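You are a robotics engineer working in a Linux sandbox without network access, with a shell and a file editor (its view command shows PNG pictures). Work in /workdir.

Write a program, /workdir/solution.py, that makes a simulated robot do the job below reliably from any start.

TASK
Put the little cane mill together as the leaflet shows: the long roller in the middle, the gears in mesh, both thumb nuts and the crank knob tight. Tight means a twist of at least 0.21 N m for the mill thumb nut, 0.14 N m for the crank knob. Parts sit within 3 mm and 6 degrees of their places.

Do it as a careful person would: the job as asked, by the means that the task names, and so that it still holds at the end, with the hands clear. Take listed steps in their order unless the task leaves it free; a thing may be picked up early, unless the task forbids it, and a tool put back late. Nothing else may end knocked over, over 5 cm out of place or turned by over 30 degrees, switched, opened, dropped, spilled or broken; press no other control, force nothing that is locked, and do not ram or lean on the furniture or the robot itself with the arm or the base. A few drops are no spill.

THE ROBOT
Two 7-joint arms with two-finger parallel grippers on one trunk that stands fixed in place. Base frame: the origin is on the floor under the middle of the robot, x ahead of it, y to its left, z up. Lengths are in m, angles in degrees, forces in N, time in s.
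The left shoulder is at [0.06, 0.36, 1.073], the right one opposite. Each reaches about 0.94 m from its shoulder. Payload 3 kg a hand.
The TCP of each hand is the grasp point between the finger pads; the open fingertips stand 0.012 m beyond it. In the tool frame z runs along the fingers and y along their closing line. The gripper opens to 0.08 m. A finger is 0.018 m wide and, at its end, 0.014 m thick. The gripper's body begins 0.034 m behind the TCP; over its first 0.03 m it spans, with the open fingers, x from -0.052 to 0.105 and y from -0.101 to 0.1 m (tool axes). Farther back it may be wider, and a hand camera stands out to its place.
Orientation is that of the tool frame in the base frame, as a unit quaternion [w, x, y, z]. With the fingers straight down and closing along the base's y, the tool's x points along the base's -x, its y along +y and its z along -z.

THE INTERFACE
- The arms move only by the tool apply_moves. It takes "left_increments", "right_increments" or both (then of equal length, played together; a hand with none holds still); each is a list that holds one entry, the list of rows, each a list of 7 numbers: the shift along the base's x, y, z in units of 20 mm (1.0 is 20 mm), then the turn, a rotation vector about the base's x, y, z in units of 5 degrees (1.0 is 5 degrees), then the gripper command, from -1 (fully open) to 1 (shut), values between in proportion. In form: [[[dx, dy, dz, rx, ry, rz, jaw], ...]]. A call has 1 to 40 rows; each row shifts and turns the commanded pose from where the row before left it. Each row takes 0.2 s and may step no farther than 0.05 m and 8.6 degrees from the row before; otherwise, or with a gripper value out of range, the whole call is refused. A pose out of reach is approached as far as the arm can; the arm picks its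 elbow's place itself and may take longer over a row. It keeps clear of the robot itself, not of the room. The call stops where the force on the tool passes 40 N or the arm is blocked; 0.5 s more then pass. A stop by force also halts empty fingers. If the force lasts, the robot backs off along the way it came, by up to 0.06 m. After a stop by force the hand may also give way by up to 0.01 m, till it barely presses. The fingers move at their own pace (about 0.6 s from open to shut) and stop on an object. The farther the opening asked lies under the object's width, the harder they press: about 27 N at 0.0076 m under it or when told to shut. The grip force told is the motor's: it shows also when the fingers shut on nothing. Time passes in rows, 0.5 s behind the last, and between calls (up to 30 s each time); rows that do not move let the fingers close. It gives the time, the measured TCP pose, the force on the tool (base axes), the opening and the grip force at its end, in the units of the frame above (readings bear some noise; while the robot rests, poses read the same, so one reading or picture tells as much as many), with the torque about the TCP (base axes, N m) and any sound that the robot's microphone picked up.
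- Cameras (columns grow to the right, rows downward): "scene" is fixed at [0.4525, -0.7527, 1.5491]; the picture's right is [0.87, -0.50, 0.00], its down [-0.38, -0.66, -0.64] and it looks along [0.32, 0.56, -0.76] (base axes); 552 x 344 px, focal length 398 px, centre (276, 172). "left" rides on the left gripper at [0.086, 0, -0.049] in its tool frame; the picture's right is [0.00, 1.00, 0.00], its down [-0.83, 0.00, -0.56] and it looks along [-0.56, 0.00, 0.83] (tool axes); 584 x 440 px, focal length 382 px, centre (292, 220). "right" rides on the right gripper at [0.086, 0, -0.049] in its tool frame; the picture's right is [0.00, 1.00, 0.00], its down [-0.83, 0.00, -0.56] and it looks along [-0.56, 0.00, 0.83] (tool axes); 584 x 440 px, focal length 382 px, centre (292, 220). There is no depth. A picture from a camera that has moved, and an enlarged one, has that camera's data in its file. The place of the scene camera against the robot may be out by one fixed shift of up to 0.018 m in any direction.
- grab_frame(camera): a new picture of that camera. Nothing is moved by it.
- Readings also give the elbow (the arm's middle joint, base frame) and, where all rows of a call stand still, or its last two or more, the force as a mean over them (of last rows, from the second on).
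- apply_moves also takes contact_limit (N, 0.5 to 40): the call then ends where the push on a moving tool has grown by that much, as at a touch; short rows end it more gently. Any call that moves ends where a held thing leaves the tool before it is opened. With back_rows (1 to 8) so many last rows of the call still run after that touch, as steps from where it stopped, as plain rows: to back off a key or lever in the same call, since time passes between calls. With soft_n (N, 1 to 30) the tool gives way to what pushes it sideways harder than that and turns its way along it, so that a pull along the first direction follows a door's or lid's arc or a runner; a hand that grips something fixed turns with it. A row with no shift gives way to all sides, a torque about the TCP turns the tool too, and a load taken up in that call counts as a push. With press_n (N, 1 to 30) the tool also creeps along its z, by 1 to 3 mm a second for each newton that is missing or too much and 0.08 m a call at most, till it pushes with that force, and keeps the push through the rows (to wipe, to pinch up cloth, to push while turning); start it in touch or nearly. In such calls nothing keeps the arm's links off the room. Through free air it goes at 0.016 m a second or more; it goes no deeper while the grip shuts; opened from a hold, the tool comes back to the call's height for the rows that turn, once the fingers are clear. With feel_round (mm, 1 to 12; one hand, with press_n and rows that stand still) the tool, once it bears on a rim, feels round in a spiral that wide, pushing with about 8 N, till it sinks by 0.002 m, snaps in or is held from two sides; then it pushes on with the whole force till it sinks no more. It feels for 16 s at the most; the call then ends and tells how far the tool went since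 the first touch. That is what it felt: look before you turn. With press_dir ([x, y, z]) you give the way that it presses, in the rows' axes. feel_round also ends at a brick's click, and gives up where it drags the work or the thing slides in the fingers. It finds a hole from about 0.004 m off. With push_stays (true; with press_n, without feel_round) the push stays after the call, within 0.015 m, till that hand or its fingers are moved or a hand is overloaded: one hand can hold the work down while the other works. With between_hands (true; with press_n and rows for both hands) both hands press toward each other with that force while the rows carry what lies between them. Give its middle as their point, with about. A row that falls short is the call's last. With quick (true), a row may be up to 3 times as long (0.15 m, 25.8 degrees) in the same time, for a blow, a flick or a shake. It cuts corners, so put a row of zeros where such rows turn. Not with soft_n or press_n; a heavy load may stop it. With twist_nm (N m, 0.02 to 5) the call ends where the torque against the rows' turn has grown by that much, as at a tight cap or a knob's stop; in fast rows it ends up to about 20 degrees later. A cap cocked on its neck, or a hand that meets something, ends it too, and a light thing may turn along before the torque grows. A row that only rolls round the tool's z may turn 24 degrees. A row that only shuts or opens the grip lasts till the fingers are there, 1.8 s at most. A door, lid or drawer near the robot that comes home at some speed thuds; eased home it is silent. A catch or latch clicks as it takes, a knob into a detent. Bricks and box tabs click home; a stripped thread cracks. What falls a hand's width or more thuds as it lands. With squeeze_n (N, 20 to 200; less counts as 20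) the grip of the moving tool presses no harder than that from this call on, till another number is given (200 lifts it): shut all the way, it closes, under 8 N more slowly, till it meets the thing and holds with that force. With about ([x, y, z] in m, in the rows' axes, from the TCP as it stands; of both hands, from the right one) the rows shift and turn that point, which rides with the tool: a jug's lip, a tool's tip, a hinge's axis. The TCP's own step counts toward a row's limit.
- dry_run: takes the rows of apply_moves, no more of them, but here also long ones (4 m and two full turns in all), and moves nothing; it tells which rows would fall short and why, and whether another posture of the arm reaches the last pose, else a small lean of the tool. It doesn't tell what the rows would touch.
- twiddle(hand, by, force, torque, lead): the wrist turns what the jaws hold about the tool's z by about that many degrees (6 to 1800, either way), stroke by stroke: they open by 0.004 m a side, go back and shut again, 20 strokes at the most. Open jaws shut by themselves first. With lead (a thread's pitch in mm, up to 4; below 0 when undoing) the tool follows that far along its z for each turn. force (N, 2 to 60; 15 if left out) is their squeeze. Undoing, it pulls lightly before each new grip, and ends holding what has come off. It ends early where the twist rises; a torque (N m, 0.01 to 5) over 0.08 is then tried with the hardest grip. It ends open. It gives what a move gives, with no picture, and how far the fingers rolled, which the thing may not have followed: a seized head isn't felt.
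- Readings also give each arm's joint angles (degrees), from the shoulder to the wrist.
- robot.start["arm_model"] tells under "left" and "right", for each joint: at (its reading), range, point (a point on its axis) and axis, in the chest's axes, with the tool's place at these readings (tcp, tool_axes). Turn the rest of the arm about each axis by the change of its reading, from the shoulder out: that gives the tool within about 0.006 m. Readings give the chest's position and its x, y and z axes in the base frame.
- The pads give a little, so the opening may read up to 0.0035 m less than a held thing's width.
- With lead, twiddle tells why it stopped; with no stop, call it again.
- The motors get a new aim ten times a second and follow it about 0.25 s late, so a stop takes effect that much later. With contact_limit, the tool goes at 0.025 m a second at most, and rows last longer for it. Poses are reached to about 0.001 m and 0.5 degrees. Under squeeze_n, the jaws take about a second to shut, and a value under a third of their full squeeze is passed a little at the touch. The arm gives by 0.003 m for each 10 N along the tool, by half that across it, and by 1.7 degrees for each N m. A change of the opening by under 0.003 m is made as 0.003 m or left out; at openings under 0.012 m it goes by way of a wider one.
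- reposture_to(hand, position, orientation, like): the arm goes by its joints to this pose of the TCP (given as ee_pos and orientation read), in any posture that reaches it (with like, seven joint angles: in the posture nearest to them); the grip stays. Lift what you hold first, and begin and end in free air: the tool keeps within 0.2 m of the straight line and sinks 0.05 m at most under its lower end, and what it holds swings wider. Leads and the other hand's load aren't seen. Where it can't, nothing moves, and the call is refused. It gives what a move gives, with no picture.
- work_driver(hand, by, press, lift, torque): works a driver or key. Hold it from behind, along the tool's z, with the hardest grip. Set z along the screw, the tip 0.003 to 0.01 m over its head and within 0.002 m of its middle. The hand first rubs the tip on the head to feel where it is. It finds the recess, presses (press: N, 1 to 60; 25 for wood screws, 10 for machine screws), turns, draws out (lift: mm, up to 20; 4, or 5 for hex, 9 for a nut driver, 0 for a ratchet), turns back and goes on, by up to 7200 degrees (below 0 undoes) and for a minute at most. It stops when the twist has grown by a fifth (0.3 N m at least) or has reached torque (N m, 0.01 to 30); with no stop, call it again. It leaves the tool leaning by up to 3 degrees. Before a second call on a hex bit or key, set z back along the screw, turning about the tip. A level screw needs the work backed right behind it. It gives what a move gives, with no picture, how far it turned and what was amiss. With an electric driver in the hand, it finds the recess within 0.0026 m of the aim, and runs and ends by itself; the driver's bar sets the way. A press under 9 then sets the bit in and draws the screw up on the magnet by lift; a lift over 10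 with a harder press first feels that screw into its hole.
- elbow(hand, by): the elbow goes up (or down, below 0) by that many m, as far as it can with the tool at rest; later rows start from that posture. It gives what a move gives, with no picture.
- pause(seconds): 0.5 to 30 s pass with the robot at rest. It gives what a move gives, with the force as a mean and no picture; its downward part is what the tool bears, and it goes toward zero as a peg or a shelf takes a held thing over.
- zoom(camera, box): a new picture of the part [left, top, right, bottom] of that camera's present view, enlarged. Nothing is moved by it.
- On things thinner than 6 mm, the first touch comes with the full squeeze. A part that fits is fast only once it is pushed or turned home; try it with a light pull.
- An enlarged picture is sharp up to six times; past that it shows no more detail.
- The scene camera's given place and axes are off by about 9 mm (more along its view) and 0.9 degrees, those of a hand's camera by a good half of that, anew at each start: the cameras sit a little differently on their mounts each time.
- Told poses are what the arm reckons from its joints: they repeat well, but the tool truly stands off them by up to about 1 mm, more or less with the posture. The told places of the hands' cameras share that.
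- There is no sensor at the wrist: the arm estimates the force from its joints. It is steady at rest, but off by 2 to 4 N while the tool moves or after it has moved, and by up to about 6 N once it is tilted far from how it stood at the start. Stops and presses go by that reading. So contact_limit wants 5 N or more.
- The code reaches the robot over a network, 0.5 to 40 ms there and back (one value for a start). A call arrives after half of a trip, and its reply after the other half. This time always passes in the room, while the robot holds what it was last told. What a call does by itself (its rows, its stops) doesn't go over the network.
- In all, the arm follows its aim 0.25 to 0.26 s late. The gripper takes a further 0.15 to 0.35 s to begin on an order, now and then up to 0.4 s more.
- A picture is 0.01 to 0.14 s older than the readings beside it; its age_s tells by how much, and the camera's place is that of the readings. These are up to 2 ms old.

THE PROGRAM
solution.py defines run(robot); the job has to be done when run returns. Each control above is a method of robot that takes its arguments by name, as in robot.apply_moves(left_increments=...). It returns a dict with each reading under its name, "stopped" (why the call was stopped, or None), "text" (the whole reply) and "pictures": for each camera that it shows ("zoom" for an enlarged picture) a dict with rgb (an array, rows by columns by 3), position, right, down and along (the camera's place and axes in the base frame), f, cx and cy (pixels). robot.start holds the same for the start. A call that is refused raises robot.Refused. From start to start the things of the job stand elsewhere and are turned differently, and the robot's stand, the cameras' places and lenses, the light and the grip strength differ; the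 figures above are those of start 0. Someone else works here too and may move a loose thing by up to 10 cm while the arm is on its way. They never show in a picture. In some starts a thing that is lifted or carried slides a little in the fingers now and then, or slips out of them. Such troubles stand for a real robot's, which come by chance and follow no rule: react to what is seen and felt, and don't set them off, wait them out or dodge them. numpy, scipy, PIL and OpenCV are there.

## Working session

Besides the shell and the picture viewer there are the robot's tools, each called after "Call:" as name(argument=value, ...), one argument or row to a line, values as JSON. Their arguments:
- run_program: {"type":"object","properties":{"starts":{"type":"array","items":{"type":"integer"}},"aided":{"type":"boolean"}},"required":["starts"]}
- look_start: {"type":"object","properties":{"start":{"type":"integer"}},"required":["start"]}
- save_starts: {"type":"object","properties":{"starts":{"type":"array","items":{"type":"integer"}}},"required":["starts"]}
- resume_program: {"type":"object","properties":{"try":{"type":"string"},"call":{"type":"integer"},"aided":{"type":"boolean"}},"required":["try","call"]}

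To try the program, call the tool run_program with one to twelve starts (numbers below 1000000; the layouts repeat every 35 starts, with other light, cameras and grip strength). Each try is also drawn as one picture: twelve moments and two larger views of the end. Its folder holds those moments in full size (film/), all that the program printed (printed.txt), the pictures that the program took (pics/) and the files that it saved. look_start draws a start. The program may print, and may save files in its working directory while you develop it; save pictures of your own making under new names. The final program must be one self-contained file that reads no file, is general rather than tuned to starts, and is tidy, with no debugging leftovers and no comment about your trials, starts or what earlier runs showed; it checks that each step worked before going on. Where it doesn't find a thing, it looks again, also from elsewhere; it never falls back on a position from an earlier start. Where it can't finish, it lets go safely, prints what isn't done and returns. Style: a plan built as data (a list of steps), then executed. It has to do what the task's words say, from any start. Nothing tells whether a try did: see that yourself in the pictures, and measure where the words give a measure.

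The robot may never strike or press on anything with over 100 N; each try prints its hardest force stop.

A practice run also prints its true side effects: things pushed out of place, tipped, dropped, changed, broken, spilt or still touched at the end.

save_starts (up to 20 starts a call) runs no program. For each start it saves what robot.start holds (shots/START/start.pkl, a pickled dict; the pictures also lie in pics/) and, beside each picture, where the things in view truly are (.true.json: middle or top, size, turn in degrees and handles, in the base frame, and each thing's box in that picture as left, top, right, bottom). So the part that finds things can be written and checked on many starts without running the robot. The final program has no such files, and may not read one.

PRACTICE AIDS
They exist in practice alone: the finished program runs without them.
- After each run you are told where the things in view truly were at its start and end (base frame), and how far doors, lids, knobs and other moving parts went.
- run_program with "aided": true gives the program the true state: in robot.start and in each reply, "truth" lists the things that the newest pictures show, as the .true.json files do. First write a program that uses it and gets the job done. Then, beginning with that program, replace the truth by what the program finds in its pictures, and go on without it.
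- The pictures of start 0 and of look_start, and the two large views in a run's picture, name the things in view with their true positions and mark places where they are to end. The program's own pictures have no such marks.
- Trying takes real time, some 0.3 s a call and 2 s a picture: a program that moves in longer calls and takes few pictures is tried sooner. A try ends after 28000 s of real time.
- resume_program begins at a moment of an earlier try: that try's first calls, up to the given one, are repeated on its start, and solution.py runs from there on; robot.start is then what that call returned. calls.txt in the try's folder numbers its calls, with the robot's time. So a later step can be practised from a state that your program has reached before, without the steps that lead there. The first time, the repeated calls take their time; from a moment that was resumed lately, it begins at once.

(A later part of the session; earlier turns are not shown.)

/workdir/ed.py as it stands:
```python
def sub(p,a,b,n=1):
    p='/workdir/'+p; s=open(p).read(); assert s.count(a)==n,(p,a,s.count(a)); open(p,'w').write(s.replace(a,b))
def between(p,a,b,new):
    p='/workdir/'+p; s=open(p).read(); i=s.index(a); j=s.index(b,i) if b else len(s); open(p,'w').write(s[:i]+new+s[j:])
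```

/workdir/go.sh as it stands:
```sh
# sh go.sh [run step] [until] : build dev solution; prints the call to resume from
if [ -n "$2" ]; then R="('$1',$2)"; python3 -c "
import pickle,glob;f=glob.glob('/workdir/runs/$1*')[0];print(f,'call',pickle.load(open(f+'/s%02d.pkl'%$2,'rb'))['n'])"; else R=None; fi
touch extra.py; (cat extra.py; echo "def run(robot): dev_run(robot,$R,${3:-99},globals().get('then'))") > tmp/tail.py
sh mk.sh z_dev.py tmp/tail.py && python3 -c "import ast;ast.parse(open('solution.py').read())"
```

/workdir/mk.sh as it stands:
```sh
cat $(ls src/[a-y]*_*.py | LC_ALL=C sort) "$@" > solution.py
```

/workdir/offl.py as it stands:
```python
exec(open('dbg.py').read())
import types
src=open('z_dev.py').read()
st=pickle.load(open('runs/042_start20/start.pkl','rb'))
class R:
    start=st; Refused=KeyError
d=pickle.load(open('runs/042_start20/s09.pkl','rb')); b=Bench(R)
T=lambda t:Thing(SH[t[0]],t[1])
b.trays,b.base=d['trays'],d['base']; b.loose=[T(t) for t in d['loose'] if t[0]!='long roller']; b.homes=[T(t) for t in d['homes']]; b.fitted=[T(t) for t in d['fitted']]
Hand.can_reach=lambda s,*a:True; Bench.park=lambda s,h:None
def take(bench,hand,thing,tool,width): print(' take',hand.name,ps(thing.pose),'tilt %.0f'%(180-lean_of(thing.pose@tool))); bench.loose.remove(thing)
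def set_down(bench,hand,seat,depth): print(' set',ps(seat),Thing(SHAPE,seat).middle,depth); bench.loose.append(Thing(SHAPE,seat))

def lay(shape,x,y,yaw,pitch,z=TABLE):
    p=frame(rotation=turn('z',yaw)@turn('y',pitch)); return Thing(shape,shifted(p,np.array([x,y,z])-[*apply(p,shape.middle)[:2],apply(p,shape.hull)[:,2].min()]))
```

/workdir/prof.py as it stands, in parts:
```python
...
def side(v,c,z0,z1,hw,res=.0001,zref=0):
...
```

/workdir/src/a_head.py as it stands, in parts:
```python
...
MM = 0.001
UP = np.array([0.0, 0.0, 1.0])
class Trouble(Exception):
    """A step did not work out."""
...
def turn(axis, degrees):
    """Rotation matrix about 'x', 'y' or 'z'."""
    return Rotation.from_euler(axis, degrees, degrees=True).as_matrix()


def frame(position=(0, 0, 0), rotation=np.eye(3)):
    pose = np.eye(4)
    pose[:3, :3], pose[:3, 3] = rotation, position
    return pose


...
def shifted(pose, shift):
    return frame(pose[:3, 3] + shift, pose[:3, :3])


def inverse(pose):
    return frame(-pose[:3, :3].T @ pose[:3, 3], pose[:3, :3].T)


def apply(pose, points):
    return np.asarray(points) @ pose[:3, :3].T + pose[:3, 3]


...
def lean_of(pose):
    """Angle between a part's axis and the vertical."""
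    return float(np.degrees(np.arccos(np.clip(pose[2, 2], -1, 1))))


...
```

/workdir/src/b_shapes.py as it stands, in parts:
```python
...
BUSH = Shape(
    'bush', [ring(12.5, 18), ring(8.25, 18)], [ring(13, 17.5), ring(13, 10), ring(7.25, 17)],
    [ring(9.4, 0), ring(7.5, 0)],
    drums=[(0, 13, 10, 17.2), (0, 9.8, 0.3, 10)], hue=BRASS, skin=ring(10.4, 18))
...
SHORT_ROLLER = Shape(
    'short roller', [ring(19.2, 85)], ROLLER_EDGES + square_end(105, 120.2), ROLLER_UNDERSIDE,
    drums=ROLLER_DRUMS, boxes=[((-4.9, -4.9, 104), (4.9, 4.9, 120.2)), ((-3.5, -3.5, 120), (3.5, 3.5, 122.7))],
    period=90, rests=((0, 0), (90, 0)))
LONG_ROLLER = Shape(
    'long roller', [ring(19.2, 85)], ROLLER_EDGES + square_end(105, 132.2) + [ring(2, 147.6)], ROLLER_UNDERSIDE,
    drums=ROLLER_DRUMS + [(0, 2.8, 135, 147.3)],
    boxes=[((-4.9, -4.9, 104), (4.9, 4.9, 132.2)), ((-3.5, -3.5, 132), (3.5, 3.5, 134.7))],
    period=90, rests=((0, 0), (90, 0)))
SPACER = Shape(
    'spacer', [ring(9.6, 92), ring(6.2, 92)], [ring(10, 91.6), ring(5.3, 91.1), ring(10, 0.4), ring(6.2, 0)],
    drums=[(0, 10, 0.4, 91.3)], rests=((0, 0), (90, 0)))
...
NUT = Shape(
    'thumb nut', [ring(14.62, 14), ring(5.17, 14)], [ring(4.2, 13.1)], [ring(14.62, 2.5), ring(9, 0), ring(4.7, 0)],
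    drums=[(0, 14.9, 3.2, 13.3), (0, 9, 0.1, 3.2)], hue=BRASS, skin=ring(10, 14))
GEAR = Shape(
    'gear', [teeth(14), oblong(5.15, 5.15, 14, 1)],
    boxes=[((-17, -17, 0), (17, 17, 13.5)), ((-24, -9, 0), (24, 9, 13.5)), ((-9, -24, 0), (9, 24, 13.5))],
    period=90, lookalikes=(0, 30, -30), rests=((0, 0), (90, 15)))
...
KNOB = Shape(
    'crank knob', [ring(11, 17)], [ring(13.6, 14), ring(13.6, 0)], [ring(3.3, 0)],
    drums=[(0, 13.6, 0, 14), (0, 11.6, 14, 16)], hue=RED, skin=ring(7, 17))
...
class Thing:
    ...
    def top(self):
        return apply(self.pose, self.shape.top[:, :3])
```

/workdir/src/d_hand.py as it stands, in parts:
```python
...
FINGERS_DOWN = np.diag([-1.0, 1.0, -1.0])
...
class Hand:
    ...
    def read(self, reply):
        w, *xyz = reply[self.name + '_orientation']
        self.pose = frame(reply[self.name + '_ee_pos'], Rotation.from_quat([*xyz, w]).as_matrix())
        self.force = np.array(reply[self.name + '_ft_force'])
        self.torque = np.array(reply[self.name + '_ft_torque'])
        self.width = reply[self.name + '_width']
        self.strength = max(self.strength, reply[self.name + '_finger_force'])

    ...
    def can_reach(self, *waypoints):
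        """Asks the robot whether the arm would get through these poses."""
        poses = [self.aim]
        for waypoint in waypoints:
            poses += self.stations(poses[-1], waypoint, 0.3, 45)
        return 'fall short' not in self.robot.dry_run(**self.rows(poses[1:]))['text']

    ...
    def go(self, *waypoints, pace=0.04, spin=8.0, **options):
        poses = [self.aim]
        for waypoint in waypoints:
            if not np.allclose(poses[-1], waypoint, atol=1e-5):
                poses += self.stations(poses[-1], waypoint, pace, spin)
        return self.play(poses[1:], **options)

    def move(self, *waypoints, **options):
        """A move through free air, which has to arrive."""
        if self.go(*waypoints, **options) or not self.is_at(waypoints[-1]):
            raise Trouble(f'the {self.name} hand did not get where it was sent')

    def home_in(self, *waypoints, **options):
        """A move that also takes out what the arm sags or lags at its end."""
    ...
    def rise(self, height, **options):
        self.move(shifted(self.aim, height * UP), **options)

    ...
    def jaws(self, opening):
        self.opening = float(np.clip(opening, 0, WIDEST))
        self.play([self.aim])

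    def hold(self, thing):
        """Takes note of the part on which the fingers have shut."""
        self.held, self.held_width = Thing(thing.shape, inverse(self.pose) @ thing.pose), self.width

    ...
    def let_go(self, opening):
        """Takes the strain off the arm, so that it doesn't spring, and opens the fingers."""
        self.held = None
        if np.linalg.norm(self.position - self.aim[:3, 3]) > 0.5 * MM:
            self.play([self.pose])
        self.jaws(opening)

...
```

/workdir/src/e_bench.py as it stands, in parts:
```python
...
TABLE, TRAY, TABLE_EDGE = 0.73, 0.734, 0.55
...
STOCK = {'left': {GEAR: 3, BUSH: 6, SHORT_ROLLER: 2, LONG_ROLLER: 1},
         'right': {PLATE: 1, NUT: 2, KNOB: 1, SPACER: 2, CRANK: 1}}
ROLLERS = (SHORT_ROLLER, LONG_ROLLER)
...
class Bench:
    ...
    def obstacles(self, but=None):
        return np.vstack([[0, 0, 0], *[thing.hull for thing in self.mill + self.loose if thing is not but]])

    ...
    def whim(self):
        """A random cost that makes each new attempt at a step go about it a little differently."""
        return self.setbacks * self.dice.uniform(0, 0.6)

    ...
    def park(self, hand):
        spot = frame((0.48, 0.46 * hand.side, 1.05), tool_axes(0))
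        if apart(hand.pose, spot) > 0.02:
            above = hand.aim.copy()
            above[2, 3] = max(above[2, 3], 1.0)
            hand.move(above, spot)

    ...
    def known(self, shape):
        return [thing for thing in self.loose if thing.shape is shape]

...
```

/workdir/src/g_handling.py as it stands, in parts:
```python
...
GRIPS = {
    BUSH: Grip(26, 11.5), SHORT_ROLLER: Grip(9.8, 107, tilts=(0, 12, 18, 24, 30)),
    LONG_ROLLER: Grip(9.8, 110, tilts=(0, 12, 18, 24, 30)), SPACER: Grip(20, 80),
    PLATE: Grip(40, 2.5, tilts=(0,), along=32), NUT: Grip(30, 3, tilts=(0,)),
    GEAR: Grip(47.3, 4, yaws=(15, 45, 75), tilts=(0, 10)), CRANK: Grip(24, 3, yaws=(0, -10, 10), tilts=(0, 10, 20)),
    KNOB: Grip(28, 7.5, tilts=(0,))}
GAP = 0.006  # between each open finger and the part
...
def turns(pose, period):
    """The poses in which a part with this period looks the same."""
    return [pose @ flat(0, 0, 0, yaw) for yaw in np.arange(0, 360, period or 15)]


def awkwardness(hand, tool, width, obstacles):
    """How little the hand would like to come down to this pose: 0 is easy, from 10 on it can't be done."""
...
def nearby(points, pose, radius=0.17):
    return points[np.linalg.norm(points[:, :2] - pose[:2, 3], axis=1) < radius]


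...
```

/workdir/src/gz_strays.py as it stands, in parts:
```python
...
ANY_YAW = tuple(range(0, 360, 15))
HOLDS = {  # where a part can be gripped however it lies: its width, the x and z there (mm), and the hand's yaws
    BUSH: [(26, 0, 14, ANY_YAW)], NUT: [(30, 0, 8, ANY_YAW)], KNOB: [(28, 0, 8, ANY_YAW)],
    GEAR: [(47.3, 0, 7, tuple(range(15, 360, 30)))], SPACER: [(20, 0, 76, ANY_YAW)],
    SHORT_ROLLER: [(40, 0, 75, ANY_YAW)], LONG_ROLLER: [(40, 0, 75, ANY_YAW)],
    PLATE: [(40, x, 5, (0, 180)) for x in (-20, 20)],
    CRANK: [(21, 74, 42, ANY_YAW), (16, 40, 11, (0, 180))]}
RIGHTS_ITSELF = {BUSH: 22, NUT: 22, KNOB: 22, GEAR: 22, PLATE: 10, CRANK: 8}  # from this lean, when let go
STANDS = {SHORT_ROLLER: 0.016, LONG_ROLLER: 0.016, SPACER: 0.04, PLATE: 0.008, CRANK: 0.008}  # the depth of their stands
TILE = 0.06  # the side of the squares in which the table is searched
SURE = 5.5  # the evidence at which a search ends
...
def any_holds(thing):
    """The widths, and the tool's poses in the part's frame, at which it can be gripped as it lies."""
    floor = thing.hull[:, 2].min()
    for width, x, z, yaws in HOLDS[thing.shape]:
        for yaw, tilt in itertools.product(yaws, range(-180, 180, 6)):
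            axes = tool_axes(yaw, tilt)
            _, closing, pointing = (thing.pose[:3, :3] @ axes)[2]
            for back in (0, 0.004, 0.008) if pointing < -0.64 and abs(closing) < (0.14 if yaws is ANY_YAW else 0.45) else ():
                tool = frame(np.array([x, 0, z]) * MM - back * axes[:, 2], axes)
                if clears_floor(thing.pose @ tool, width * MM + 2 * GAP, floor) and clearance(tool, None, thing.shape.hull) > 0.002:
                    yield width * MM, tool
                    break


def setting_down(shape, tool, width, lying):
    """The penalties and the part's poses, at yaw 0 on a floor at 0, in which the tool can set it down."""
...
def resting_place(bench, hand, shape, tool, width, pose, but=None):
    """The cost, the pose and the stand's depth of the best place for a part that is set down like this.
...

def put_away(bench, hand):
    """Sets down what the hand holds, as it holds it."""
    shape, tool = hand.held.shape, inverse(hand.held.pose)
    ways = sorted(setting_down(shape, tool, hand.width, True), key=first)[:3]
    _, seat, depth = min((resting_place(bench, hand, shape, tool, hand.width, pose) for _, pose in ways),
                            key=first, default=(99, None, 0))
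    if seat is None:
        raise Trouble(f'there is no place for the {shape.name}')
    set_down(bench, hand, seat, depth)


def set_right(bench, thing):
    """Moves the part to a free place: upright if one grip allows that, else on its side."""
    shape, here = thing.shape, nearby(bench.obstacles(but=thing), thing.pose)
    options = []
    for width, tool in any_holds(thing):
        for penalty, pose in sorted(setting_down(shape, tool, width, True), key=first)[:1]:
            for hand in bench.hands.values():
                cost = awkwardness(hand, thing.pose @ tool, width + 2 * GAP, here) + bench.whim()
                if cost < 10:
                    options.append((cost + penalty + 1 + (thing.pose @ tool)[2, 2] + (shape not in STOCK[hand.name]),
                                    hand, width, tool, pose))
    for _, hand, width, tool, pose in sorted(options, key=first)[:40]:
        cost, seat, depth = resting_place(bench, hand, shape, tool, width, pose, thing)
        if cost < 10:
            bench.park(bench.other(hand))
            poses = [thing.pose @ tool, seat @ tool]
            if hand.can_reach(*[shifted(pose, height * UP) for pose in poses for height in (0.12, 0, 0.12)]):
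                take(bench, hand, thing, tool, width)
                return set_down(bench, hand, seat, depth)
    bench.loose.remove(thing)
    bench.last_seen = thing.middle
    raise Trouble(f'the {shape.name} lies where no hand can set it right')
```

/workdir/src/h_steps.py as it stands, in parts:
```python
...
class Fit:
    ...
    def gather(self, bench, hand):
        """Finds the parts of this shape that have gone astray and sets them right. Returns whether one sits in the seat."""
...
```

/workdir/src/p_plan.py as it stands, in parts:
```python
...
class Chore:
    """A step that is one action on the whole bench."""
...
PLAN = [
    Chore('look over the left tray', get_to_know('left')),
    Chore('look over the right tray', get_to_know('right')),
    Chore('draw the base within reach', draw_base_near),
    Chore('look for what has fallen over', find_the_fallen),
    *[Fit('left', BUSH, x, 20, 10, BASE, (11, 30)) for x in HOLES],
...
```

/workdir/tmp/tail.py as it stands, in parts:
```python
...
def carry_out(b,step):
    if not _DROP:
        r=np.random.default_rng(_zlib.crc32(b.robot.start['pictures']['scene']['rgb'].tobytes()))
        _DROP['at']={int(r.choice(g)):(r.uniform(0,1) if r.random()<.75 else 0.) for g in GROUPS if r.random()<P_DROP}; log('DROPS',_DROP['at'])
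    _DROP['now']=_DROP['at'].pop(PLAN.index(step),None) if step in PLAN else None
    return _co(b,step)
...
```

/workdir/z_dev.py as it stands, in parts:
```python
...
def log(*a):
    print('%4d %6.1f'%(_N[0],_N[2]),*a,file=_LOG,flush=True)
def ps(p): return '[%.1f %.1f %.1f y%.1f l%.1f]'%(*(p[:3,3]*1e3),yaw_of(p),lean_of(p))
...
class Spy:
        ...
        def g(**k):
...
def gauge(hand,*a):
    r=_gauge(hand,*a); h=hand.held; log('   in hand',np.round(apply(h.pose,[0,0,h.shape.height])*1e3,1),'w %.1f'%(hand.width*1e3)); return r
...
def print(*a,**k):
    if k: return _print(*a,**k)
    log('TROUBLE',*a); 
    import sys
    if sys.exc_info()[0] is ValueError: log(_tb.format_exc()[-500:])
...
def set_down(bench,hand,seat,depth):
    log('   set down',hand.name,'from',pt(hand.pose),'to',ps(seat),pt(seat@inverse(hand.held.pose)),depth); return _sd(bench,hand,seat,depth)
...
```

```bash
cd /workdir && python3 - <<'E'
from ed import *
p='src/gz_strays.py'
sub(p,"""    BUSH: [(26, 0, 14, ANY_YAW)], NUT: [(30, 0, 8, ANY_YAW)], KNOB: [(28, 0, 8, ANY_YAW)],
    GEAR: [(47.3, 0, 7, tuple(range(15, 360, 30)))], SPACER: [(20, 0, 76, ANY_YAW)],
    SHORT_ROLLER: [(40, 0, 75, ANY_YAW)], LONG_ROLLER: [(40, 0, 75, ANY_YAW)],
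""","""    BUSH: [(26, 0, z, ANY_YAW) for z in (11, 14)], NUT: [(30, 0, z, ANY_YAW) for z in (5, 9)],
    KNOB: [(28, 0, 8, ANY_YAW)], GEAR: [(47.3, 0, 7, tuple(range(15, 360, 30)))],
    SPACER: [(20, 0, z, ANY_YAW) for z in (16, 46, 76)],
    **{roller: [(40, 0, z, ANY_YAW) for z in (30, 52, 75)] for roller in ROLLERS},
""")
sub(p,"RIGHTS_ITSELF = {BUSH: 22, NUT: 22, KNOB: 22, GEAR: 22,","RIGHTS_ITSELF = {BUSH: 25, NUT: 36, KNOB: 40, GEAR: 45,")
sub(p,"abs(closing) < (0.14 if yaws is ANY_YAW else 0.45)","abs(closing) < (0.35 if yaws is ANY_YAW else 0.45)")
E
cat > t.py <<'E'
exec(open('offl.py').read())
print(ps(b.base))
for a in ((LONG_ROLLER,.821,.025,-62,90),(LONG_ROLLER,.8,.03,150,90),(BUSH,.8,.05,0,180),(BUSH,.82,.04,70,90),(NUT,.6,-.15,0,180),(NUT,.6,-.15,0,90),(GEAR,.82,0,0,0),(KNOB,.8,-.13,0,180),(KNOB,.8,-.13,0,90)):
    t=lay(*a); t0=time.time(); H=list(any_holds(t)); here=nearby(b.obstacles(),t.pose)
    sd=[min(setting_down(t.shape,tool,w,True),key=first,default=(None,))[0] for w,tool in H]
    aw=[min(awkwardness(h,t.pose@tool,w+2*GAP,here) for h in b.hands.values()) for w,tool in H]
    print(t.shape.name,a[1:],len(H),'%.1fs'%(time.time()-t0))
    by=collections.defaultdict(list)
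    for (w,tool),s,x in zip(H,sd,aw): by[round((180-lean_of(t.pose@tool))/6)*6,None if s is None else round(s,1)].append(round(x,1))
    print('   ',{k:min(v) for k,v in sorted(by.items(),key=lambda kv:kv[0][0])})
E
python3 t.py | cut -c1-600
```

```text
[668.8 -45.2 730.3 y175.3 l0.0]
long roller (0.821, 0.025, -62, 90) 186 0.9s
    {(0, 6.0): 21.4, (6, 6.0): 21.0, (12, 6.0): 0.6, (18, 6.0): 0.1, (24, 6.0): 0.1, (24, 1.0): 22.8, (24, 0.7): 22.9, (30, 6.0): 0.1, (30, 1.0): 21.8, (30, 0.7): 21.8, (36, 6.0): 21.4, (36, 0.0): 23.2, (36, 0.3): 22.0, (42, 6.0): 21.4}
long roller (0.8, 0.03, 150, 90) 186 1.0s
    {(0, 6.0): 21.7, (6, 6.0): 21.2, (12, 6.0): 21.4, (18, 6.0): 15.1, (24, 6.0): 2.4, (24, 1.0): 21.1, (24, 0.7): 21.5, (30, 6.0): 16.4, (30, 1.0): 2.8, (30, 0.7): 1.8, (36, 6.0): 16.4, (36, 0.0): 21.2, (36, 0.3): 3.0, (42, 6.0): 25.1}
bush (0.8, 0.05, 0, 180) 72 0.4s
    {(0, None): 21.5, (6, None): 21.1}
bush (0.82, 0.04, 70, 90) 52 0.3s
    {(0, 6.0): 22.1, (6, 6.0): 22.1, (12, 6.0): 22.1, (18, 6.0): 1.1, (24, 6.0): 21.7, (24, 1.3): 22.1, (30, 6.0): 21.5, (36, 6.0): 21.4}
thumb nut (0.6, -0.15, 0, 180) 192 3.3s
    {(0, None): 0.0, (6, None): 0.0, (12, None): 0.0, (18, None): 0.0, (24, None): 0.2}
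thumb nut (0.6, -0.15, 0, 90) 72 1.3s
    {(0, 6.0): 22.2, (6, 6.0): 19.4, (12, 6.0): 2.0, (18, 6.0): 1.0, (24, 6.0): 1.0, (24, 1.2): 21.8, (30, 6.0): 0.6, (30, 1.3): 22.2, (36, 6.0): 0.6, (36, 1.1): 22.7, (42, 0.9): 23.1, (42, 6.0): 0.6}
gear (0.82, 0, 0, 0) 60 0.3s
    {(0, 0.0): 22.5, (6, 0.1): 22.0, (12, 0.1): 21.6}
crank knob (0.8, -0.13, 0, 180) 192 1.3s
    {(0, None): 0.8, (6, None): 0.3, (12, None): 0.6, (18, None): 0.8, (24, None): 0.9}
crank knob (0.8, -0.13, 0, 90) 28 0.2s
    {(0, 6.0): 2.2, (6, 6.0): 20.6, (12, 6.0): 1.7, (12, 1.4): 21.9, (18, 6.0): 22.4, (18, 1.2): 22.4, (24, 6.0): 22.2, (24, 1.1): 23.0, (30, 1.2): 23.6, (30, 6.0): 22.0, (36, 1.0): 24.1, (36, 6.0): 21.8, (42, 0.9): 24.8, (42, 6.0): 21.6}
```

```bash
cd /workdir && python3 - <<'E'
from ed import *
p='src/gz_strays.py'
sub(p,"""            for back in (0, 0.004, 0.008) if pointing < -0.64 and abs(closing) < (0.35 if yaws is ANY_YAW else 0.45) else ():
""","""            if pointing > -0.64 or abs(closing) > (0.35 if yaws is ANY_YAW else 0.45):
                continue
            for back in (0, 0.004, 0.008, 0.011)[:4 if abs(closing) < 0.14 else 3]:
""")
between(p,"def put_away(bench, hand):","def set_right(",'''def turn_over(bench, hand):
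    """Passes the load, held upside down, to the other hand, which takes it from its top. Returns that hand."""
    other, shape = bench.other(hand), hand.held.shape
    grip = GRIPS[shape]
    gauge(hand, [])
    meeting = frame((0.5, 0, 1.1), turn('x', -90 * hand.side) @ FINGERS_DOWN)
    tool = hand.held.pose @ next(grip.poses())
    crosswise = min(turns(tool, 3), key=lambda pose: np.linalg.norm(pose[:3, 0] - (0, -hand.side, 0)))
    other.jaws(grip.width * MM + 2 * GAP)
    bench.park(other)
    bench.park(hand)
    hand.home_in(meeting)
    goal = hand.pose @ crosswise
    other.home_in(goal @ frame(-0.08 * UP), goal @ frame(-0.025 * UP))
    if other.go(goal, pace=0.005, contact_limit=9):
        other.move(goal @ frame(-0.08 * UP))
        raise Trouble(f'the hands do not meet at the {shape.name}')
    other.jaws(0)
    other.hold(hand.load)
    hand.let_go(hand.width + 2 * GAP)
    hand.move(meeting @ frame(-0.1 * UP), pace=0.02)
    bench.park(hand)
    gauge(other, [])
    return other


def put_away(bench, hand):
    """Sets down what the hand holds, upright if it can."""
    if hand.held.pose[2, 2] > 0.6 and hand.held.shape in TURNED_OVER:
        hand = turn_over(bench, hand)
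    shape, tool = hand.held.shape, inverse(hand.held.pose)
    ways = sorted(setting_down(shape, tool, hand.width, True), key=first)[:3]
    _, seat, depth = min((resting_place(bench, hand, shape, tool, hand.width, pose) for _, pose in ways),
                         key=first, default=(99, None, 0))
    if seat is None:
        raise Trouble(f'there is no place for the {shape.name}')
    set_down(bench, hand, seat, depth)


''')
sub(p,"TILE = 0.06","TURNED_OVER = (BUSH, NUT, KNOB)  # what can come to rest upside down\nTILE = 0.06")
between(p,"def set_right(","    bench.loose.remove(thing)\n    bench.last_seen = thing.middle\n    raise",'''def set_right(bench, thing):
    """Moves the part to a free place: upright if one grip or a change of hands allows that, else on its side."""
    shape, here = thing.shape, nearby(bench.obstacles(but=thing), thing.pose)
    options = []
    for width, tool in any_holds(thing):
        _, closing, pointing = (thing.pose @ tool)[2, :3]
        ways = [(0, None)] if lean_of(thing.pose) > 150 else sorted(setting_down(shape, tool, width, True), key=first)[:1]
        for (penalty, pose), hand in itertools.product(ways, bench.hands.values()):
            cost = awkwardness(hand, thing.pose @ tool, width + 2 * GAP, here) + bench.whim()
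            if cost < 10:
                options.append((cost + penalty + pointing + 2 * abs(closing) + (shape not in STOCK[hand.name]),
                                hand, width, tool, pose))
    for _, hand, width, tool, pose in sorted(options, key=first)[:40]:
        cost, seat, depth = (0, thing.pose, 0) if pose is None else resting_place(bench, hand, shape, tool, width, pose, thing)
        if cost < 10:
            bench.park(bench.other(hand))
            poses = [thing.pose @ tool, seat @ tool]
            if hand.can_reach(*[shifted(pose, height * UP) for pose in poses for height in (0.12, 0, 0.12)]):
                take(bench, hand, thing, tool, width)
                return put_away(bench, hand) if pose is None else set_down(bench, hand, seat, depth)
''')
E
python3 t.py | cut -c1-400; cat z_dev.py; cat extra.py | head -3
```

```text
[668.8 -45.2 730.3 y175.3 l0.0]
long roller (0.821, 0.025, -62, 90) 190 0.9s
    {(0, 6.0): 21.4, (6, 6.0): 21.0, (12, 6.0): 0.6, (18, 6.0): 0.1, (24, 6.0): 0.1, (24, 1.0): 22.8, (24, 0.7): 22.9, (30, 6.0): 0.1, (30, 1.0): 21.8, (30, 0.7): 21.8, (36, 6.0): 21.4, (36, 0.0): 23.2, (36, 0.3): 22.0, (42, 6.0): 21.4, (42, 0.0): 23.3, (48, 6.0): 21.4}
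long roller (0.8, 0.03, 150, 90) 190 1.0s
    {(0, 6.0): 21.7, (6, 6.0): 21.2, (12, 6.0): 21.4, (18, 6.0): 15.1, (24, 6.0): 2.4, (24, 1.0): 21.1, (24, 0.7): 21.5, (30, 6.0): 16.4, (30, 1.0): 2.8, (30, 0.7): 1.8, (36, 6.0): 16.4, (36, 0.0): 21.2, (36, 0.3): 3.0, (42, 6.0): 25.1, (42, 0.0): 21.1, (48, 6.0): 25.5}
bush (0.8, 0.05, 0, 180) 288 1.4s
    {(0, None): 21.5, (6, None): 21.0, (12, None): 0.5, (18, None): 0.1, (24, None): 0.7, (30, None): 1.1}
bush (0.82, 0.04, 70, 90) 56 0.3s
    {(0, 6.0): 22.1, (6, 6.0): 22.1, (12, 6.0): 22.1, (18, 6.0): 1.1, (24, 6.0): 21.7, (24, 1.3): 22.1, (30, 6.0): 21.5, (36, 6.0): 21.4, (42, 1.1): 22.4, (42, 6.0): 21.4}
thumb nut (0.6, -0.15, 0, 180) 432 7.0s
    {(0, None): 0.0, (6, None): 0.0, (12, None): 0.0, (18, None): 0.0, (24, 6.9): 0.0, (24, None): 0.2, (30, None): 0.1, (36, None): 0.2}
thumb nut (0.6, -0.15, 0, 90) 72 1.3s
    {(0, 6.0): 22.2, (6, 6.0): 19.4, (12, 6.0): 2.0, (18, 6.0): 1.0, (24, 6.0): 1.0, (24, 1.2): 21.8, (30, 6.0): 0.6, (30, 1.3): 22.2, (36, 6.0): 0.6, (36, 1.1): 22.7, (42, 0.9): 23.1, (42, 6.0): 0.6}
gear (0.82, 0, 0, 0) 120 0.5s
    {(0, 0.0): 22.5, (6, 0.1): 22.0, (12, 0.1): 21.6, (18, 0.2): 21.1, (24, 0.3): 21.0, (30, 0.3): 21.0, (36, 0.4): 21.0}
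crank knob (0.8, -0.13, 0, 180) 240 1.6s
    {(0, None): 0.8, (6, None): 0.3, (12, None): 0.6, (18, None): 0.8, (24, None): 0.9, (30, None): 0.8, (36, None): 0.8}
crank knob (0.8, -0.13, 0, 90) 28 0.2s
    {(0, 6.0): 2.2, (6, 6.0): 20.6, (12, 6.0): 1.7, (12, 1.4): 21.9, (18, 6.0): 22.4, (18, 1.2): 22.4, (24, 6.0): 22.2, (24, 1.1): 23.0, (30, 1.2): 23.6, (30, 6.0): 22.0, (36, 1.0): 24.1, (36, 6.0): 21.8, (42, 0.9): 24.8, (42, 6.0): 21.6}


# ======== dev tail
import time as _time, pickle as _pickle, traceback as _tb
import zlib as _zlib; _FITS=open('fits.pkl','wb')
_LOG=open('log.txt','w'); _N=[0,0,0.0]; _T0=_time.time()
def log(*a):
    print('%4d %6.1f'%(_N[0],_N[2]),*a,file=_LOG,flush=True)
def ps(p): return '[%.1f %.1f %.1f y%.1f l%.1f]'%(*(p[:3,3]*1e3),yaw_of(p),lean_of(p))
def pt(p): return '[%.1f %.1f %.1f y%.0f t%.0f]'%(*(p[:3,3]*1e3),yaw_of(p[:3,:3]@FINGERS_DOWN),180-lean_of(p))
class Spy:
    def __init__(s,r): s._r=r; s.start=r.start; s.Refused=r.Refused
    def __getattr__(s,n):
        f=getattr(s._r,n)
        def g(**k):
            r=f(**k); _N[0]+=1; _N[2]=r.get('t',_N[2]) or _N[2]
            if 'truth' in r: s.truth=r['truth']
            if 'left_joint angles' in r: s.last=r
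            if 'feel_round' in k: log('   feel',(r['stopped'] or '')[25:80],' | '.join(l for l in r['text'].split('\n') if 'since the first' in l)[-60:])
            elif r.get('stopped') and 'contact_limit' not in k and 'twist_nm' not in k or n not in('apply_moves','zoom','grab_frame'): log('   !',n,{a:b for a,b in k.items() if 'incr' not in a},(r.get('stopped') or '')[:75], '' if n=='apply_moves' else ' | '.join(l for l in r['text'].split('\n') if not l.strip().startswith(('left_','right_','t:','chest')))[:500])
            snd=[l for l in r['text'].split('\n') if any(w in l.lower() for w in('sound','thud','click','heard'))]
            if snd: log('   ~',snd)
            return r
        return g
def overlay(v,things,others=(),txt=''):
    im=v.rgb.copy()
    if things:
      for u in v.project(v.visible(things,others)[:,:3]): cv2.circle(im,(int(u[0]*16-8),int(u[1]*16-8)),10,(255,0,255),-1,cv2.LINE_AA,4)
    cv2.putText(im,txt,(3,16),0,.55,(255,255,0),2); _N[1]+=1
    cv2.imwrite('o%04d_%d.jpg'%(_N[0],_N[1]),im[...,::-1],[1,85])
_fit=fit; QUIET=('ranked','recognise','adjust_mount','spot_base','confirm','settle_turned')
def fit(view,things,pivot,slack,span=(0,)*6,others=(),grain=.6,earlier=()):
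    m,share=_fit(view,things,pivot,slack,span,others,grain,earlier)
    st=[f.name for f in _tb.extract_stack()]
    _pickle.dump(dict(n=_N[0],who=[n for n in st if n not in('fit','settle')][-2:],crc=_zlib.crc32(view.rgb.tobytes()),pose=view.pose,blockers=[(t.shape.boxes,t.pose) for t in view.blockers],things=[_th(t) for t in things],pivot=pivot,slack=slack,span=span,others=[_th(t) for t in others],grain=grain,m=m,share=share),_FITS); _FITS.flush()
    if not any(q in st for q in QUIET):
        d=inverse(pivot)@m@pivot; who=[n for n in st if n not in('fit','settle')][-1]
        txt='%s %s %.2f'%(who,things[0].shape.name,share)
        log('   fit',txt,'d',np.round(d[:3,3]*1e3,1),np.round(Rotation.from_matrix(d[:3,:3]).as_rotvec(degrees=True),1),ps(m@things[0].pose))
        overlay(view,[Thing(t.shape,m@t.pose) for t in things],others,txt)
    return m,share
_adj=adjust_mount
def adjust_mount(v,t,k):
    m,mv,e=_adj(v,t,k); log('   mount',np.round(m[:3,3]*1e3,1),np.round(Rotation.from_matrix(m[:3,:3]).as_rotvec(degrees=True),2),'err %.2f z %.1f'%(e,np.mean([x.pose[2,3]-LEVELS.get(x.shape,TRAY) for x in mv])*1e3)); return m,mv,e
_fp=Towing.first_pull
def _first_pull(s):
    r=_fp(s); b=s.bench.base; p=np.array([[*b[:2,3],np.radians(yaw_of(b))]])
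    log('   tow',ps(b),'short %.1f room %.1f'%(s.shortfall(p)[0]*1e3,s.room(p)[0]*1e3),r and (r[0],np.round(r[1]*1e3))); return r
Towing.first_pull=_first_pull
_SH={s.name:s for s in globals().copy().values() if isinstance(s,Shape) and s is not BASE_OUTLINE}
def _th(t): return t and (t.shape.name,t.pose)
def _ht(t): return t and Thing(_SH[t[0]],t[1])
def save_state(b,i):
    d=dict(i=i,n=_N[0],trays=b.trays,homes=[_th(t) for t in b.homes],loose=[_th(t) for t in b.loose],fitted=[_th(t) for t in b.fitted],base=b.base,
           hands={n:dict(aim=h.aim,pose=h.pose,opening=h.opening,mount=h.mount,width=h.width,held=_th(h.held),held_width=h.held_width) for n,h in b.hands.items()})
    _pickle.dump(d,open('s%02d.pkl'%i,'wb'))
def dev_bench(robot,RESUME):
    spy=Spy(robot)
    if not RESUME:
        _pickle.dump(robot.start,open('start.pkl','wb')); return Bench(spy),0
    import glob
    folder=glob.glob('/workdir/runs/%s*'%RESUME[0])[0]
    spy.start=_pickle.load(open(folder+'/start.pkl','rb')); _pickle.dump(spy.start,open('start.pkl','wb'))
    d=_pickle.load(open(folder+'/s%02d.pkl'%RESUME[1],'rb')); b=Bench(spy); _N[0]=d['n']
    b.trays,b.base=d['trays'],d['base']; b.loose=[_ht(t) for t in d['loose']]; b.homes=[_ht(t) for t in d.get('homes',[])]; b.fitted=[_ht(t) for t in d['fitted']]
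    for n,h in d['hands'].items(): b.hands[n].__dict__.update(h); b.hands[n].held=_ht(h.get('held'))
    return b,d['i']+(RESUME[0]<'041' and d['i']>2)
_lower=lower
def lower(hand,seat,entry,*a,**k):
    g=seat@inverse(hand.held.pose); f0=hand.force.copy(); r=_lower(hand,seat,entry,*a,**k)
    log('   lower short %.1f'%(r*1e3),'dxy',np.round((hand.position-g[:3,3])[:2]*1e3,1),'dF',np.round(hand.force-f0,1),pt(hand.pose)); return r
_jaws=Hand.jaws
def _j(s,o,*a):
    _jaws(s,o,*a)
    if o==0 and not s.opening_log_off: log('   grip w %.1f'%(s.width*1e3),'F %.0f'%s.strength,pt(s.pose),'j7 %.0f/%.0f'%(s.robot.last[s.name+'_joint angles'][-1]+45,s.swing_and_yaw(s.pose)[1]-s.middle_yaw(s.pose)))
Hand.jaws=_j
Hand.opening_log_off=property(lambda s:any(f.name =='stroke' for f in _tb.extract_stack()))
_gauge=gauge
def gauge(hand,*a):
    r=_gauge(hand,*a); h=hand.held; log('   in hand',np.round(apply(h.pose,[0,0,h.shape.height])*1e3,1),'w %.1f'%(hand.width*1e3)); return r
_print=print
def print(*a,**k):
    if k: return _print(*a,**k)
    log('TROUBLE',*a); 
    import sys
    if sys.exc_info()[0] is ValueError: log(_tb.format_exc()[-500:])
_search=search
def search(bench,shape,*a):
    t=_search(bench,shape,*a); log('   found',shape.name,t and ps(t.pose),'real %.0f'%(_time.time()-_T0)); return t
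_sd=set_down
def set_down(bench,hand,seat,depth):
    log('   set down',hand.name,'from',pt(hand.pose),'to',ps(seat),pt(seat@inverse(hand.held.pose)),depth); return _sd(bench,hand,seat,depth)
_stroke=Tighten.stroke
def _st(s,hand,spot,a,b,*r,**k):
    t=_stroke(s,hand,spot,a,b,*r,**k); log('   stroke %.0f..%.0f'%(a,b),pt(hand.pose),'T %.2f'%t,r); return t
Tighten.stroke=_st
_stt=settle_turned
def settle_turned(view,thing,slack,others,spacing):
    t,share=_stt(view,thing,slack,others,spacing); log('   turned',t.shape.name,'%.2f'%share,ps(t.pose),'was',ps(thing.pose)); overlay(view,[t],others,'turned %.2f'%share); return t,share
_rk=ranked
def ranked(views,seeds,known,reach,least):
    r=_rk(views,seeds,known,reach,least)
    if reach==1 or len(views)>1:
        if r: log('   ranked',len(views),len(seeds),'->',[(ps(t.pose),'%.1f'%e) for e,t in r[:2]])
        overlay(views[-1],[t for _,t in r[:1]] or seeds[:1],(),'ranked %d %d'%(len(views),len(r)))
    return r
def dev_run(robot,RESUME=None,until=99,then=None):
    b,i0=dev_bench(robot,RESUME)
    try:
        for i,step in list(enumerate(PLAN))[i0:until]:
            save_state(b,i); log('STEP',i,step.name,'real %.0f'%(_time.time()-_T0))
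            if not carry_out(b,step): log('FAILED'); break
            if i<2: log('   lacking',[s.name for s in b.lacking(b.hands[['left','right'][i]])])
        save_state(b,max(i0,min(until,len(PLAN)))); log('END real %.0f'%(_time.time()-_T0))
        if then: then(b)
        elif until>=len(PLAN): carry_out(b,Chore('clear',withdraw))
    except Exception:
        log(_tb.format_exc()[-700:])
        for n in ('left','right','scene'): robot.grab_frame(camera=n)
# dev only: the jaws are opened on purpose during a carry, to practise the recovery
GROUPS=[(4,5,6,13,14,15),(7,8,9),(10,11,12),(16,18,20,21,22),(23,24)]; P_DROP=0.6
_DROP={}; _co=carry_out
```

```bash
cd /workdir && python3 - <<'E'
from ed import *
p='src/gz_strays.py'
sub(p,"(0, -hand.side, 0)","(0, hand.side, 0)")
E
cat > extra.py <<'E'
def invert(b,shape,z):
    hand=b.hands['left' if shape in STOCK['left'] else 'right']; g=GRIPS[shape]
    t=min(b.known(shape),key=lambda t:t.pose[0,3]); home=t.pose.copy(); tool=next(g.poses())
    t.pose=min(turns(t.pose,0),key=lambda p:awkwardness(hand,p@tool,g.width*MM+.012,b.obstacles(t)))
    take(b,hand,t,tool,g.width*MM); hand.rise(.1)
    class G:
        width=g.width
        def poses(s): yield frame((0,0,z*MM))
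    GRIPS[shape]=G(); o=turn_over(b,hand); GRIPS[shape]=g
    if o.name=='left' and shape is not BUSH or shape is BUSH: spot=(.6,b.trays[o.name][:,1].mean()-o.side*(np.ptp(b.trays[o.name][:,1])/2+.03)+0*shape.height,TABLE)
    inv=frame(rotation=turn('x',180)); inv=shifted(inv,-apply(inv,shape.hull)[:,2].min()*UP)
    cost,seat,d=resting_place(b,o,shape,inverse(o.held.pose),o.width,inv); log('inverted place',cost,ps(seat))
    set_down(b,o,seat,0)
def then(b):
    for shape,z in ((BUSH,3),(NUT,2),(KNOB,2)):
        invert(b,shape,z)
        hand=b.hands['left' if shape in STOCK['left'] else 'right']
        st=[s for s in PLAN if isinstance(s,Fit) and s.shape is shape][0]
        carry_out(b,Chore('gather',lambda b:st.gather(b,hand))); log('gathered',[ps(t.pose) for t in b.known(shape)])
    for n in ('left','right','scene'): b.robot.grab_frame(camera=n)
E
sh go.sh 042_start19 4 4
```

```text
/workdir/runs/042_start19 call 168
```

Call:
resume_program(
  try="042_start19",
  call=168,
)

```text
start 19: the program ran to its end; ended at 735 s after 330 calls; force stops 0; side effects: none; picture: runs/047_start19/film.png
truly, at the start (base frame, m): cane mill base middle [0.824, -0.087, 0.799], turned 72.0 degrees; mill bush middle [0.78, 0.285, 0.743], turned -90.0 degrees; mill bush middle [0.72, 0.285, 0.743], turned -90.0 degrees; short mill roller middle [0.86, 0.285, 0.797], turned -90.0 degrees; mill gear middle [0.65, 0.285, 0.741], turned -90.0 degrees; mill bush middle [0.771, 0.181, 0.743], turned 95.0 degrees; mill bush middle [0.72, 0.2, 0.743], turned -90.0 degrees; long mill roller middle [0.86, 0.115, 0.81], turned -90.0 degrees; mill gear middle [0.65, 0.2, 0.741], turned -90.0 degrees; mill bush middle [0.78, 0.115, 0.743], turned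 -90.0 degrees; mill bush middle [0.72, 0.115, 0.743], turned -90.0 degrees; short mill roller middle [0.86, 0.2, 0.797], turned -90.0 degrees; mill gear middle [0.65, 0.115, 0.741], turned -90.0 degrees; mill spacer middle [0.864, -0.433, 0.78], turned -92.0 degrees; mill spacer middle [0.862, -0.493, 0.78], turned -92.0 degrees; mill top plate middle [0.739, -0.383, 0.747], turned -92.0 degrees
truly, at the end (base frame, m): cane mill base middle [0.669, -0.065, 0.799], turned -6.0 degrees; mill bush middle [0.78, 0.285, 0.743], turned -90.0 degrees; mill bush middle [0.72, 0.285, 0.743], turned -90.0 degrees; short mill roller middle [0.86, 0.285, 0.797], turned -90.0 degrees; mill gear middle [0.65, 0.285, 0.741], turned -90.0 degrees; mill bush middle [0.771, 0.181, 0.743], turned 95.0 degrees; mill bush middle [0.72, 0.2, 0.743], turned -90.0 degrees; long mill roller middle [0.86, 0.115, 0.81], turned -90.0 degrees; mill gear middle [0.65, 0.2, 0.741], turned -90.0 degrees; mill bush middle [0.78, 0.115, 0.743], turned -90.0 degrees; mill bush middle [0.719, 0.117, 0.743], turned 85.0 degrees; short mill roller middle [0.86, 0.2, 0.797], turned -90.0 degrees; mill gear middle [0.65, 0.115, 0.741], turned -90.0 degrees; mill spacer middle [0.864, -0.433, 0.78], turned -92.0 degrees; mill spacer middle [0.862, -0.493, 0.78], turned -92.0 degrees; mill top plate middle [0.739, -0.383, 0.747], turned -92.0 degrees
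```

```bash
cd /workdir && grep -v "   fit \|ranked" runs/047_start19/log.txt | cut -c1-220 | head -80
```

```text
 168    0.0 END real 64
 179  243.2    grip w 24.6 F 21 [720.2 115.8 757.0 y-14 t0] j7 55/51
 182  245.8    in hand [ 0.2 -0.1  5.4] w 24.6
 192  264.3    grip w 24.4 F 21 [499.4 -21.1 1100.8 y-143 t90] j7 -59/29
 197  271.2    in hand [-0.5  0.4 15.4] w 24.4
 197  271.2 inverted place 10 [630.0 -608.4 747.2 y-120.0 l180.0]
 197  271.2    set down right from [499.4 -21.1 1100.8 y-143 t90] to [630.0 -608.4 747.2 y-120.0 l180.0] [629.0 -608.1 744.6 y-30 t2] 0
 201  284.2    lower short -0.2 dxy [0.7 0. ] dF [ 0.1  0.6 -0.3] [629.7 -608.1 744.4 y-30 t2]
 215  303.8    found bush [630.3 -608.1 747.9 y176.1 l178.5] real 115
 216  303.8    ! dry_run {}  every row is in reach
 226  315.8    grip w 25.2 F 21 [630.5 -609.1 743.1 y-19 t1] j7 36/-40
 228  317.1    in hand [ 0.4  0.2 13.7] w 25.2
 238  334.7    grip w 25.2 F 21 [498.7 19.1 1101.0 y109 t91] j7 -67/-28
 243  341.5    in hand [ 1.3 -0.4  6. ] w 25.2
 243  341.5    set down left from [498.7 19.1 1101.0 y109 t91] to [718.6 116.6 734.1 y-135.1 l2.2] [720.8 115.8 757.9 y-30 t3] 0.0
 245  351.5    lower short 0.1 dxy [ 0.3 -0.3] dF [ 0.1 -0.1  0.4] [721.1 115.5 758.0 y-30 t3]
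 260  376.3 TROUBLE gather: the left hand did not get where it was sent
 265  380.5 TROUBLE gather: the left hand did not get where it was sent
 270  384.8 TROUBLE gather: the left hand did not get where it was sent
 291  415.8    found bush [719.6 116.8 733.4 y1.6 l0.0] real 191
 291  415.8 gathered ['[778.7 116.3 735.0 y1.4 l0.0]', '[779.1 285.5 734.8 y-1.1 l0.0]', '[769.8 181.9 735.1 y-4.4 l0.0]', '[719.2 200.8 735.0 y1.2 l0.0]', '[719.5 285.5 734.7 y2.9 l0.0]', '[719.6 116.8 733.4 y1.6 l0.0]'
 301  427.5    grip w 29.4 F 21 [654.5 -380.0 748.6 y-0 t0] j7 45/-43
 304  430.1    in hand [0.  0.1 1.3] w 29.4
 314  451.9    grip w 29.4 F 21 [498.9 12.5 1099.2 y-160 t90] j7 -31/-28
 319  458.5    in hand [-1.8 -0.4 13.9] w 29.4
 319  458.5 inverted place 10 [680.0 378.5 743.3 y60.0 l180.0]
 319  458.5    set down left from [498.9 12.5 1099.2 y-160 t90] to [680.0 378.5 743.3 y60.0 l180.0] [678.2 380.0 743.1 y-30 t2] 0
 323  470.4    lower short -0.2 dxy [-0.   0.7] dF [1.  1.3 2.2] [678.2 380.7 742.9 y-30 t2]
 335  487.5    found thumb nut [679.4 380.5 742.4 y-178.6 l179.6] real 238
 336  487.5    ! dry_run {}  every row is in reach
 346  501.8    grip w 29.4 F 21 [679.1 380.4 744.1 y1 t0] j7 78/44
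 348  503.2    in hand [-1.5 -0.1 16. ] w 29.4
 358  520.5    grip w 29.4 F 21 [500.4 -16.9 1101.2 y-91 t90] j7 -79/26
 363  527.3    in hand [0.4 0.  3.2] w 29.4
 363  527.3    set down right from [500.4 -16.9 1101.2 y-91 t90] to [653.7 -378.6 734.4 y89.9 l3.2] [654.9 -379.0 751.5 y0 t3] 0.0
 367  539.9    lower short -0.9 dxy [0.3 0.3] dF [-2.7  0.2  6.9] [655.2 -378.7 750.6 y-0 t3]
 381  557.8    found thumb nut [653.2 -378.3 732.0 y-13.5 l0.0] real 282
 381  557.8 gathered ['[657.9 -294.0 733.7 y0.0 l0.0]', '[653.2 -378.3 732.0 y-13.5 l0.0]']
 391  569.8    grip w 26.6 F 21 [651.2 -463.9 752.0 y-15 t0] j7 35/-50
 394  572.4    in hand [-0.4  0.2  2.3] w 26.6
 404  588.9    grip w 26.9 F 22 [499.3 17.0 1100.7 y61 t91] j7 -28/-26
 409  595.8    in hand [ 0.9 -0.4 16.5] w 26.9
 409  595.8 inverted place 10 [780.0 378.5 746.0 y90.0 l180.0]
 409  595.8    set down left from [499.3 17.0 1100.7 y61 t91] to [780.0 378.5 746.0 y90.0 l180.0] [780.7 378.6 745.5 y-0 t1] 0
 413  607.5    lower short 1.1 dxy [-0. -0.] dF [-0.2 -0.5  0.7] [780.7 378.6 746.6 y-0 t1]
 425  624.2    found crank knob [779.6 379.9 747.1 y172.7 l179.5] real 329
 426  624.2    ! dry_run {}  every row is in reach
 431  632.4 TROUBLE gather: the crank knob is no longer where it was
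 450  661.0    found crank knob [833.7 373.4 746.9 y179.2 l179.8] real 356
 452  665.6    ! dry_run {}  every row is in reach
 462  676.2    grip w 27.4 F 22 [831.6 372.6 747.4 y-16 t12] j7 53/27
 464  677.5    in hand [ 2.1 -0.1 17.1] w 27.4
 473  695.1    grip w 27.2 F 21 [497.7 -19.6 1100.6 y84 t89] j7 -32/13
 477  701.0    in hand [-0.4  0.1  3.2] w 27.2
 477  701.0    set down right from [497.7 -19.6 1100.6 y84 t89] to [650.7 -463.8 734.8 y45.1 l3.4] [649.2 -463.2 755.0 y-30 t3] 0.0
 481  714.0    lower short -2.4 dxy [ 0.8 -0.9] dF [ 1.9 -0.8  4.7] [650.0 -464.1 752.6 y-30 t3]
 495  733.5    found crank knob [649.7 -464.7 732.2 y-14.3 l0.0] real 404
 495  733.5 gathered ['[649.7 -464.7 732.2 y-14.3 l0.0]']
```

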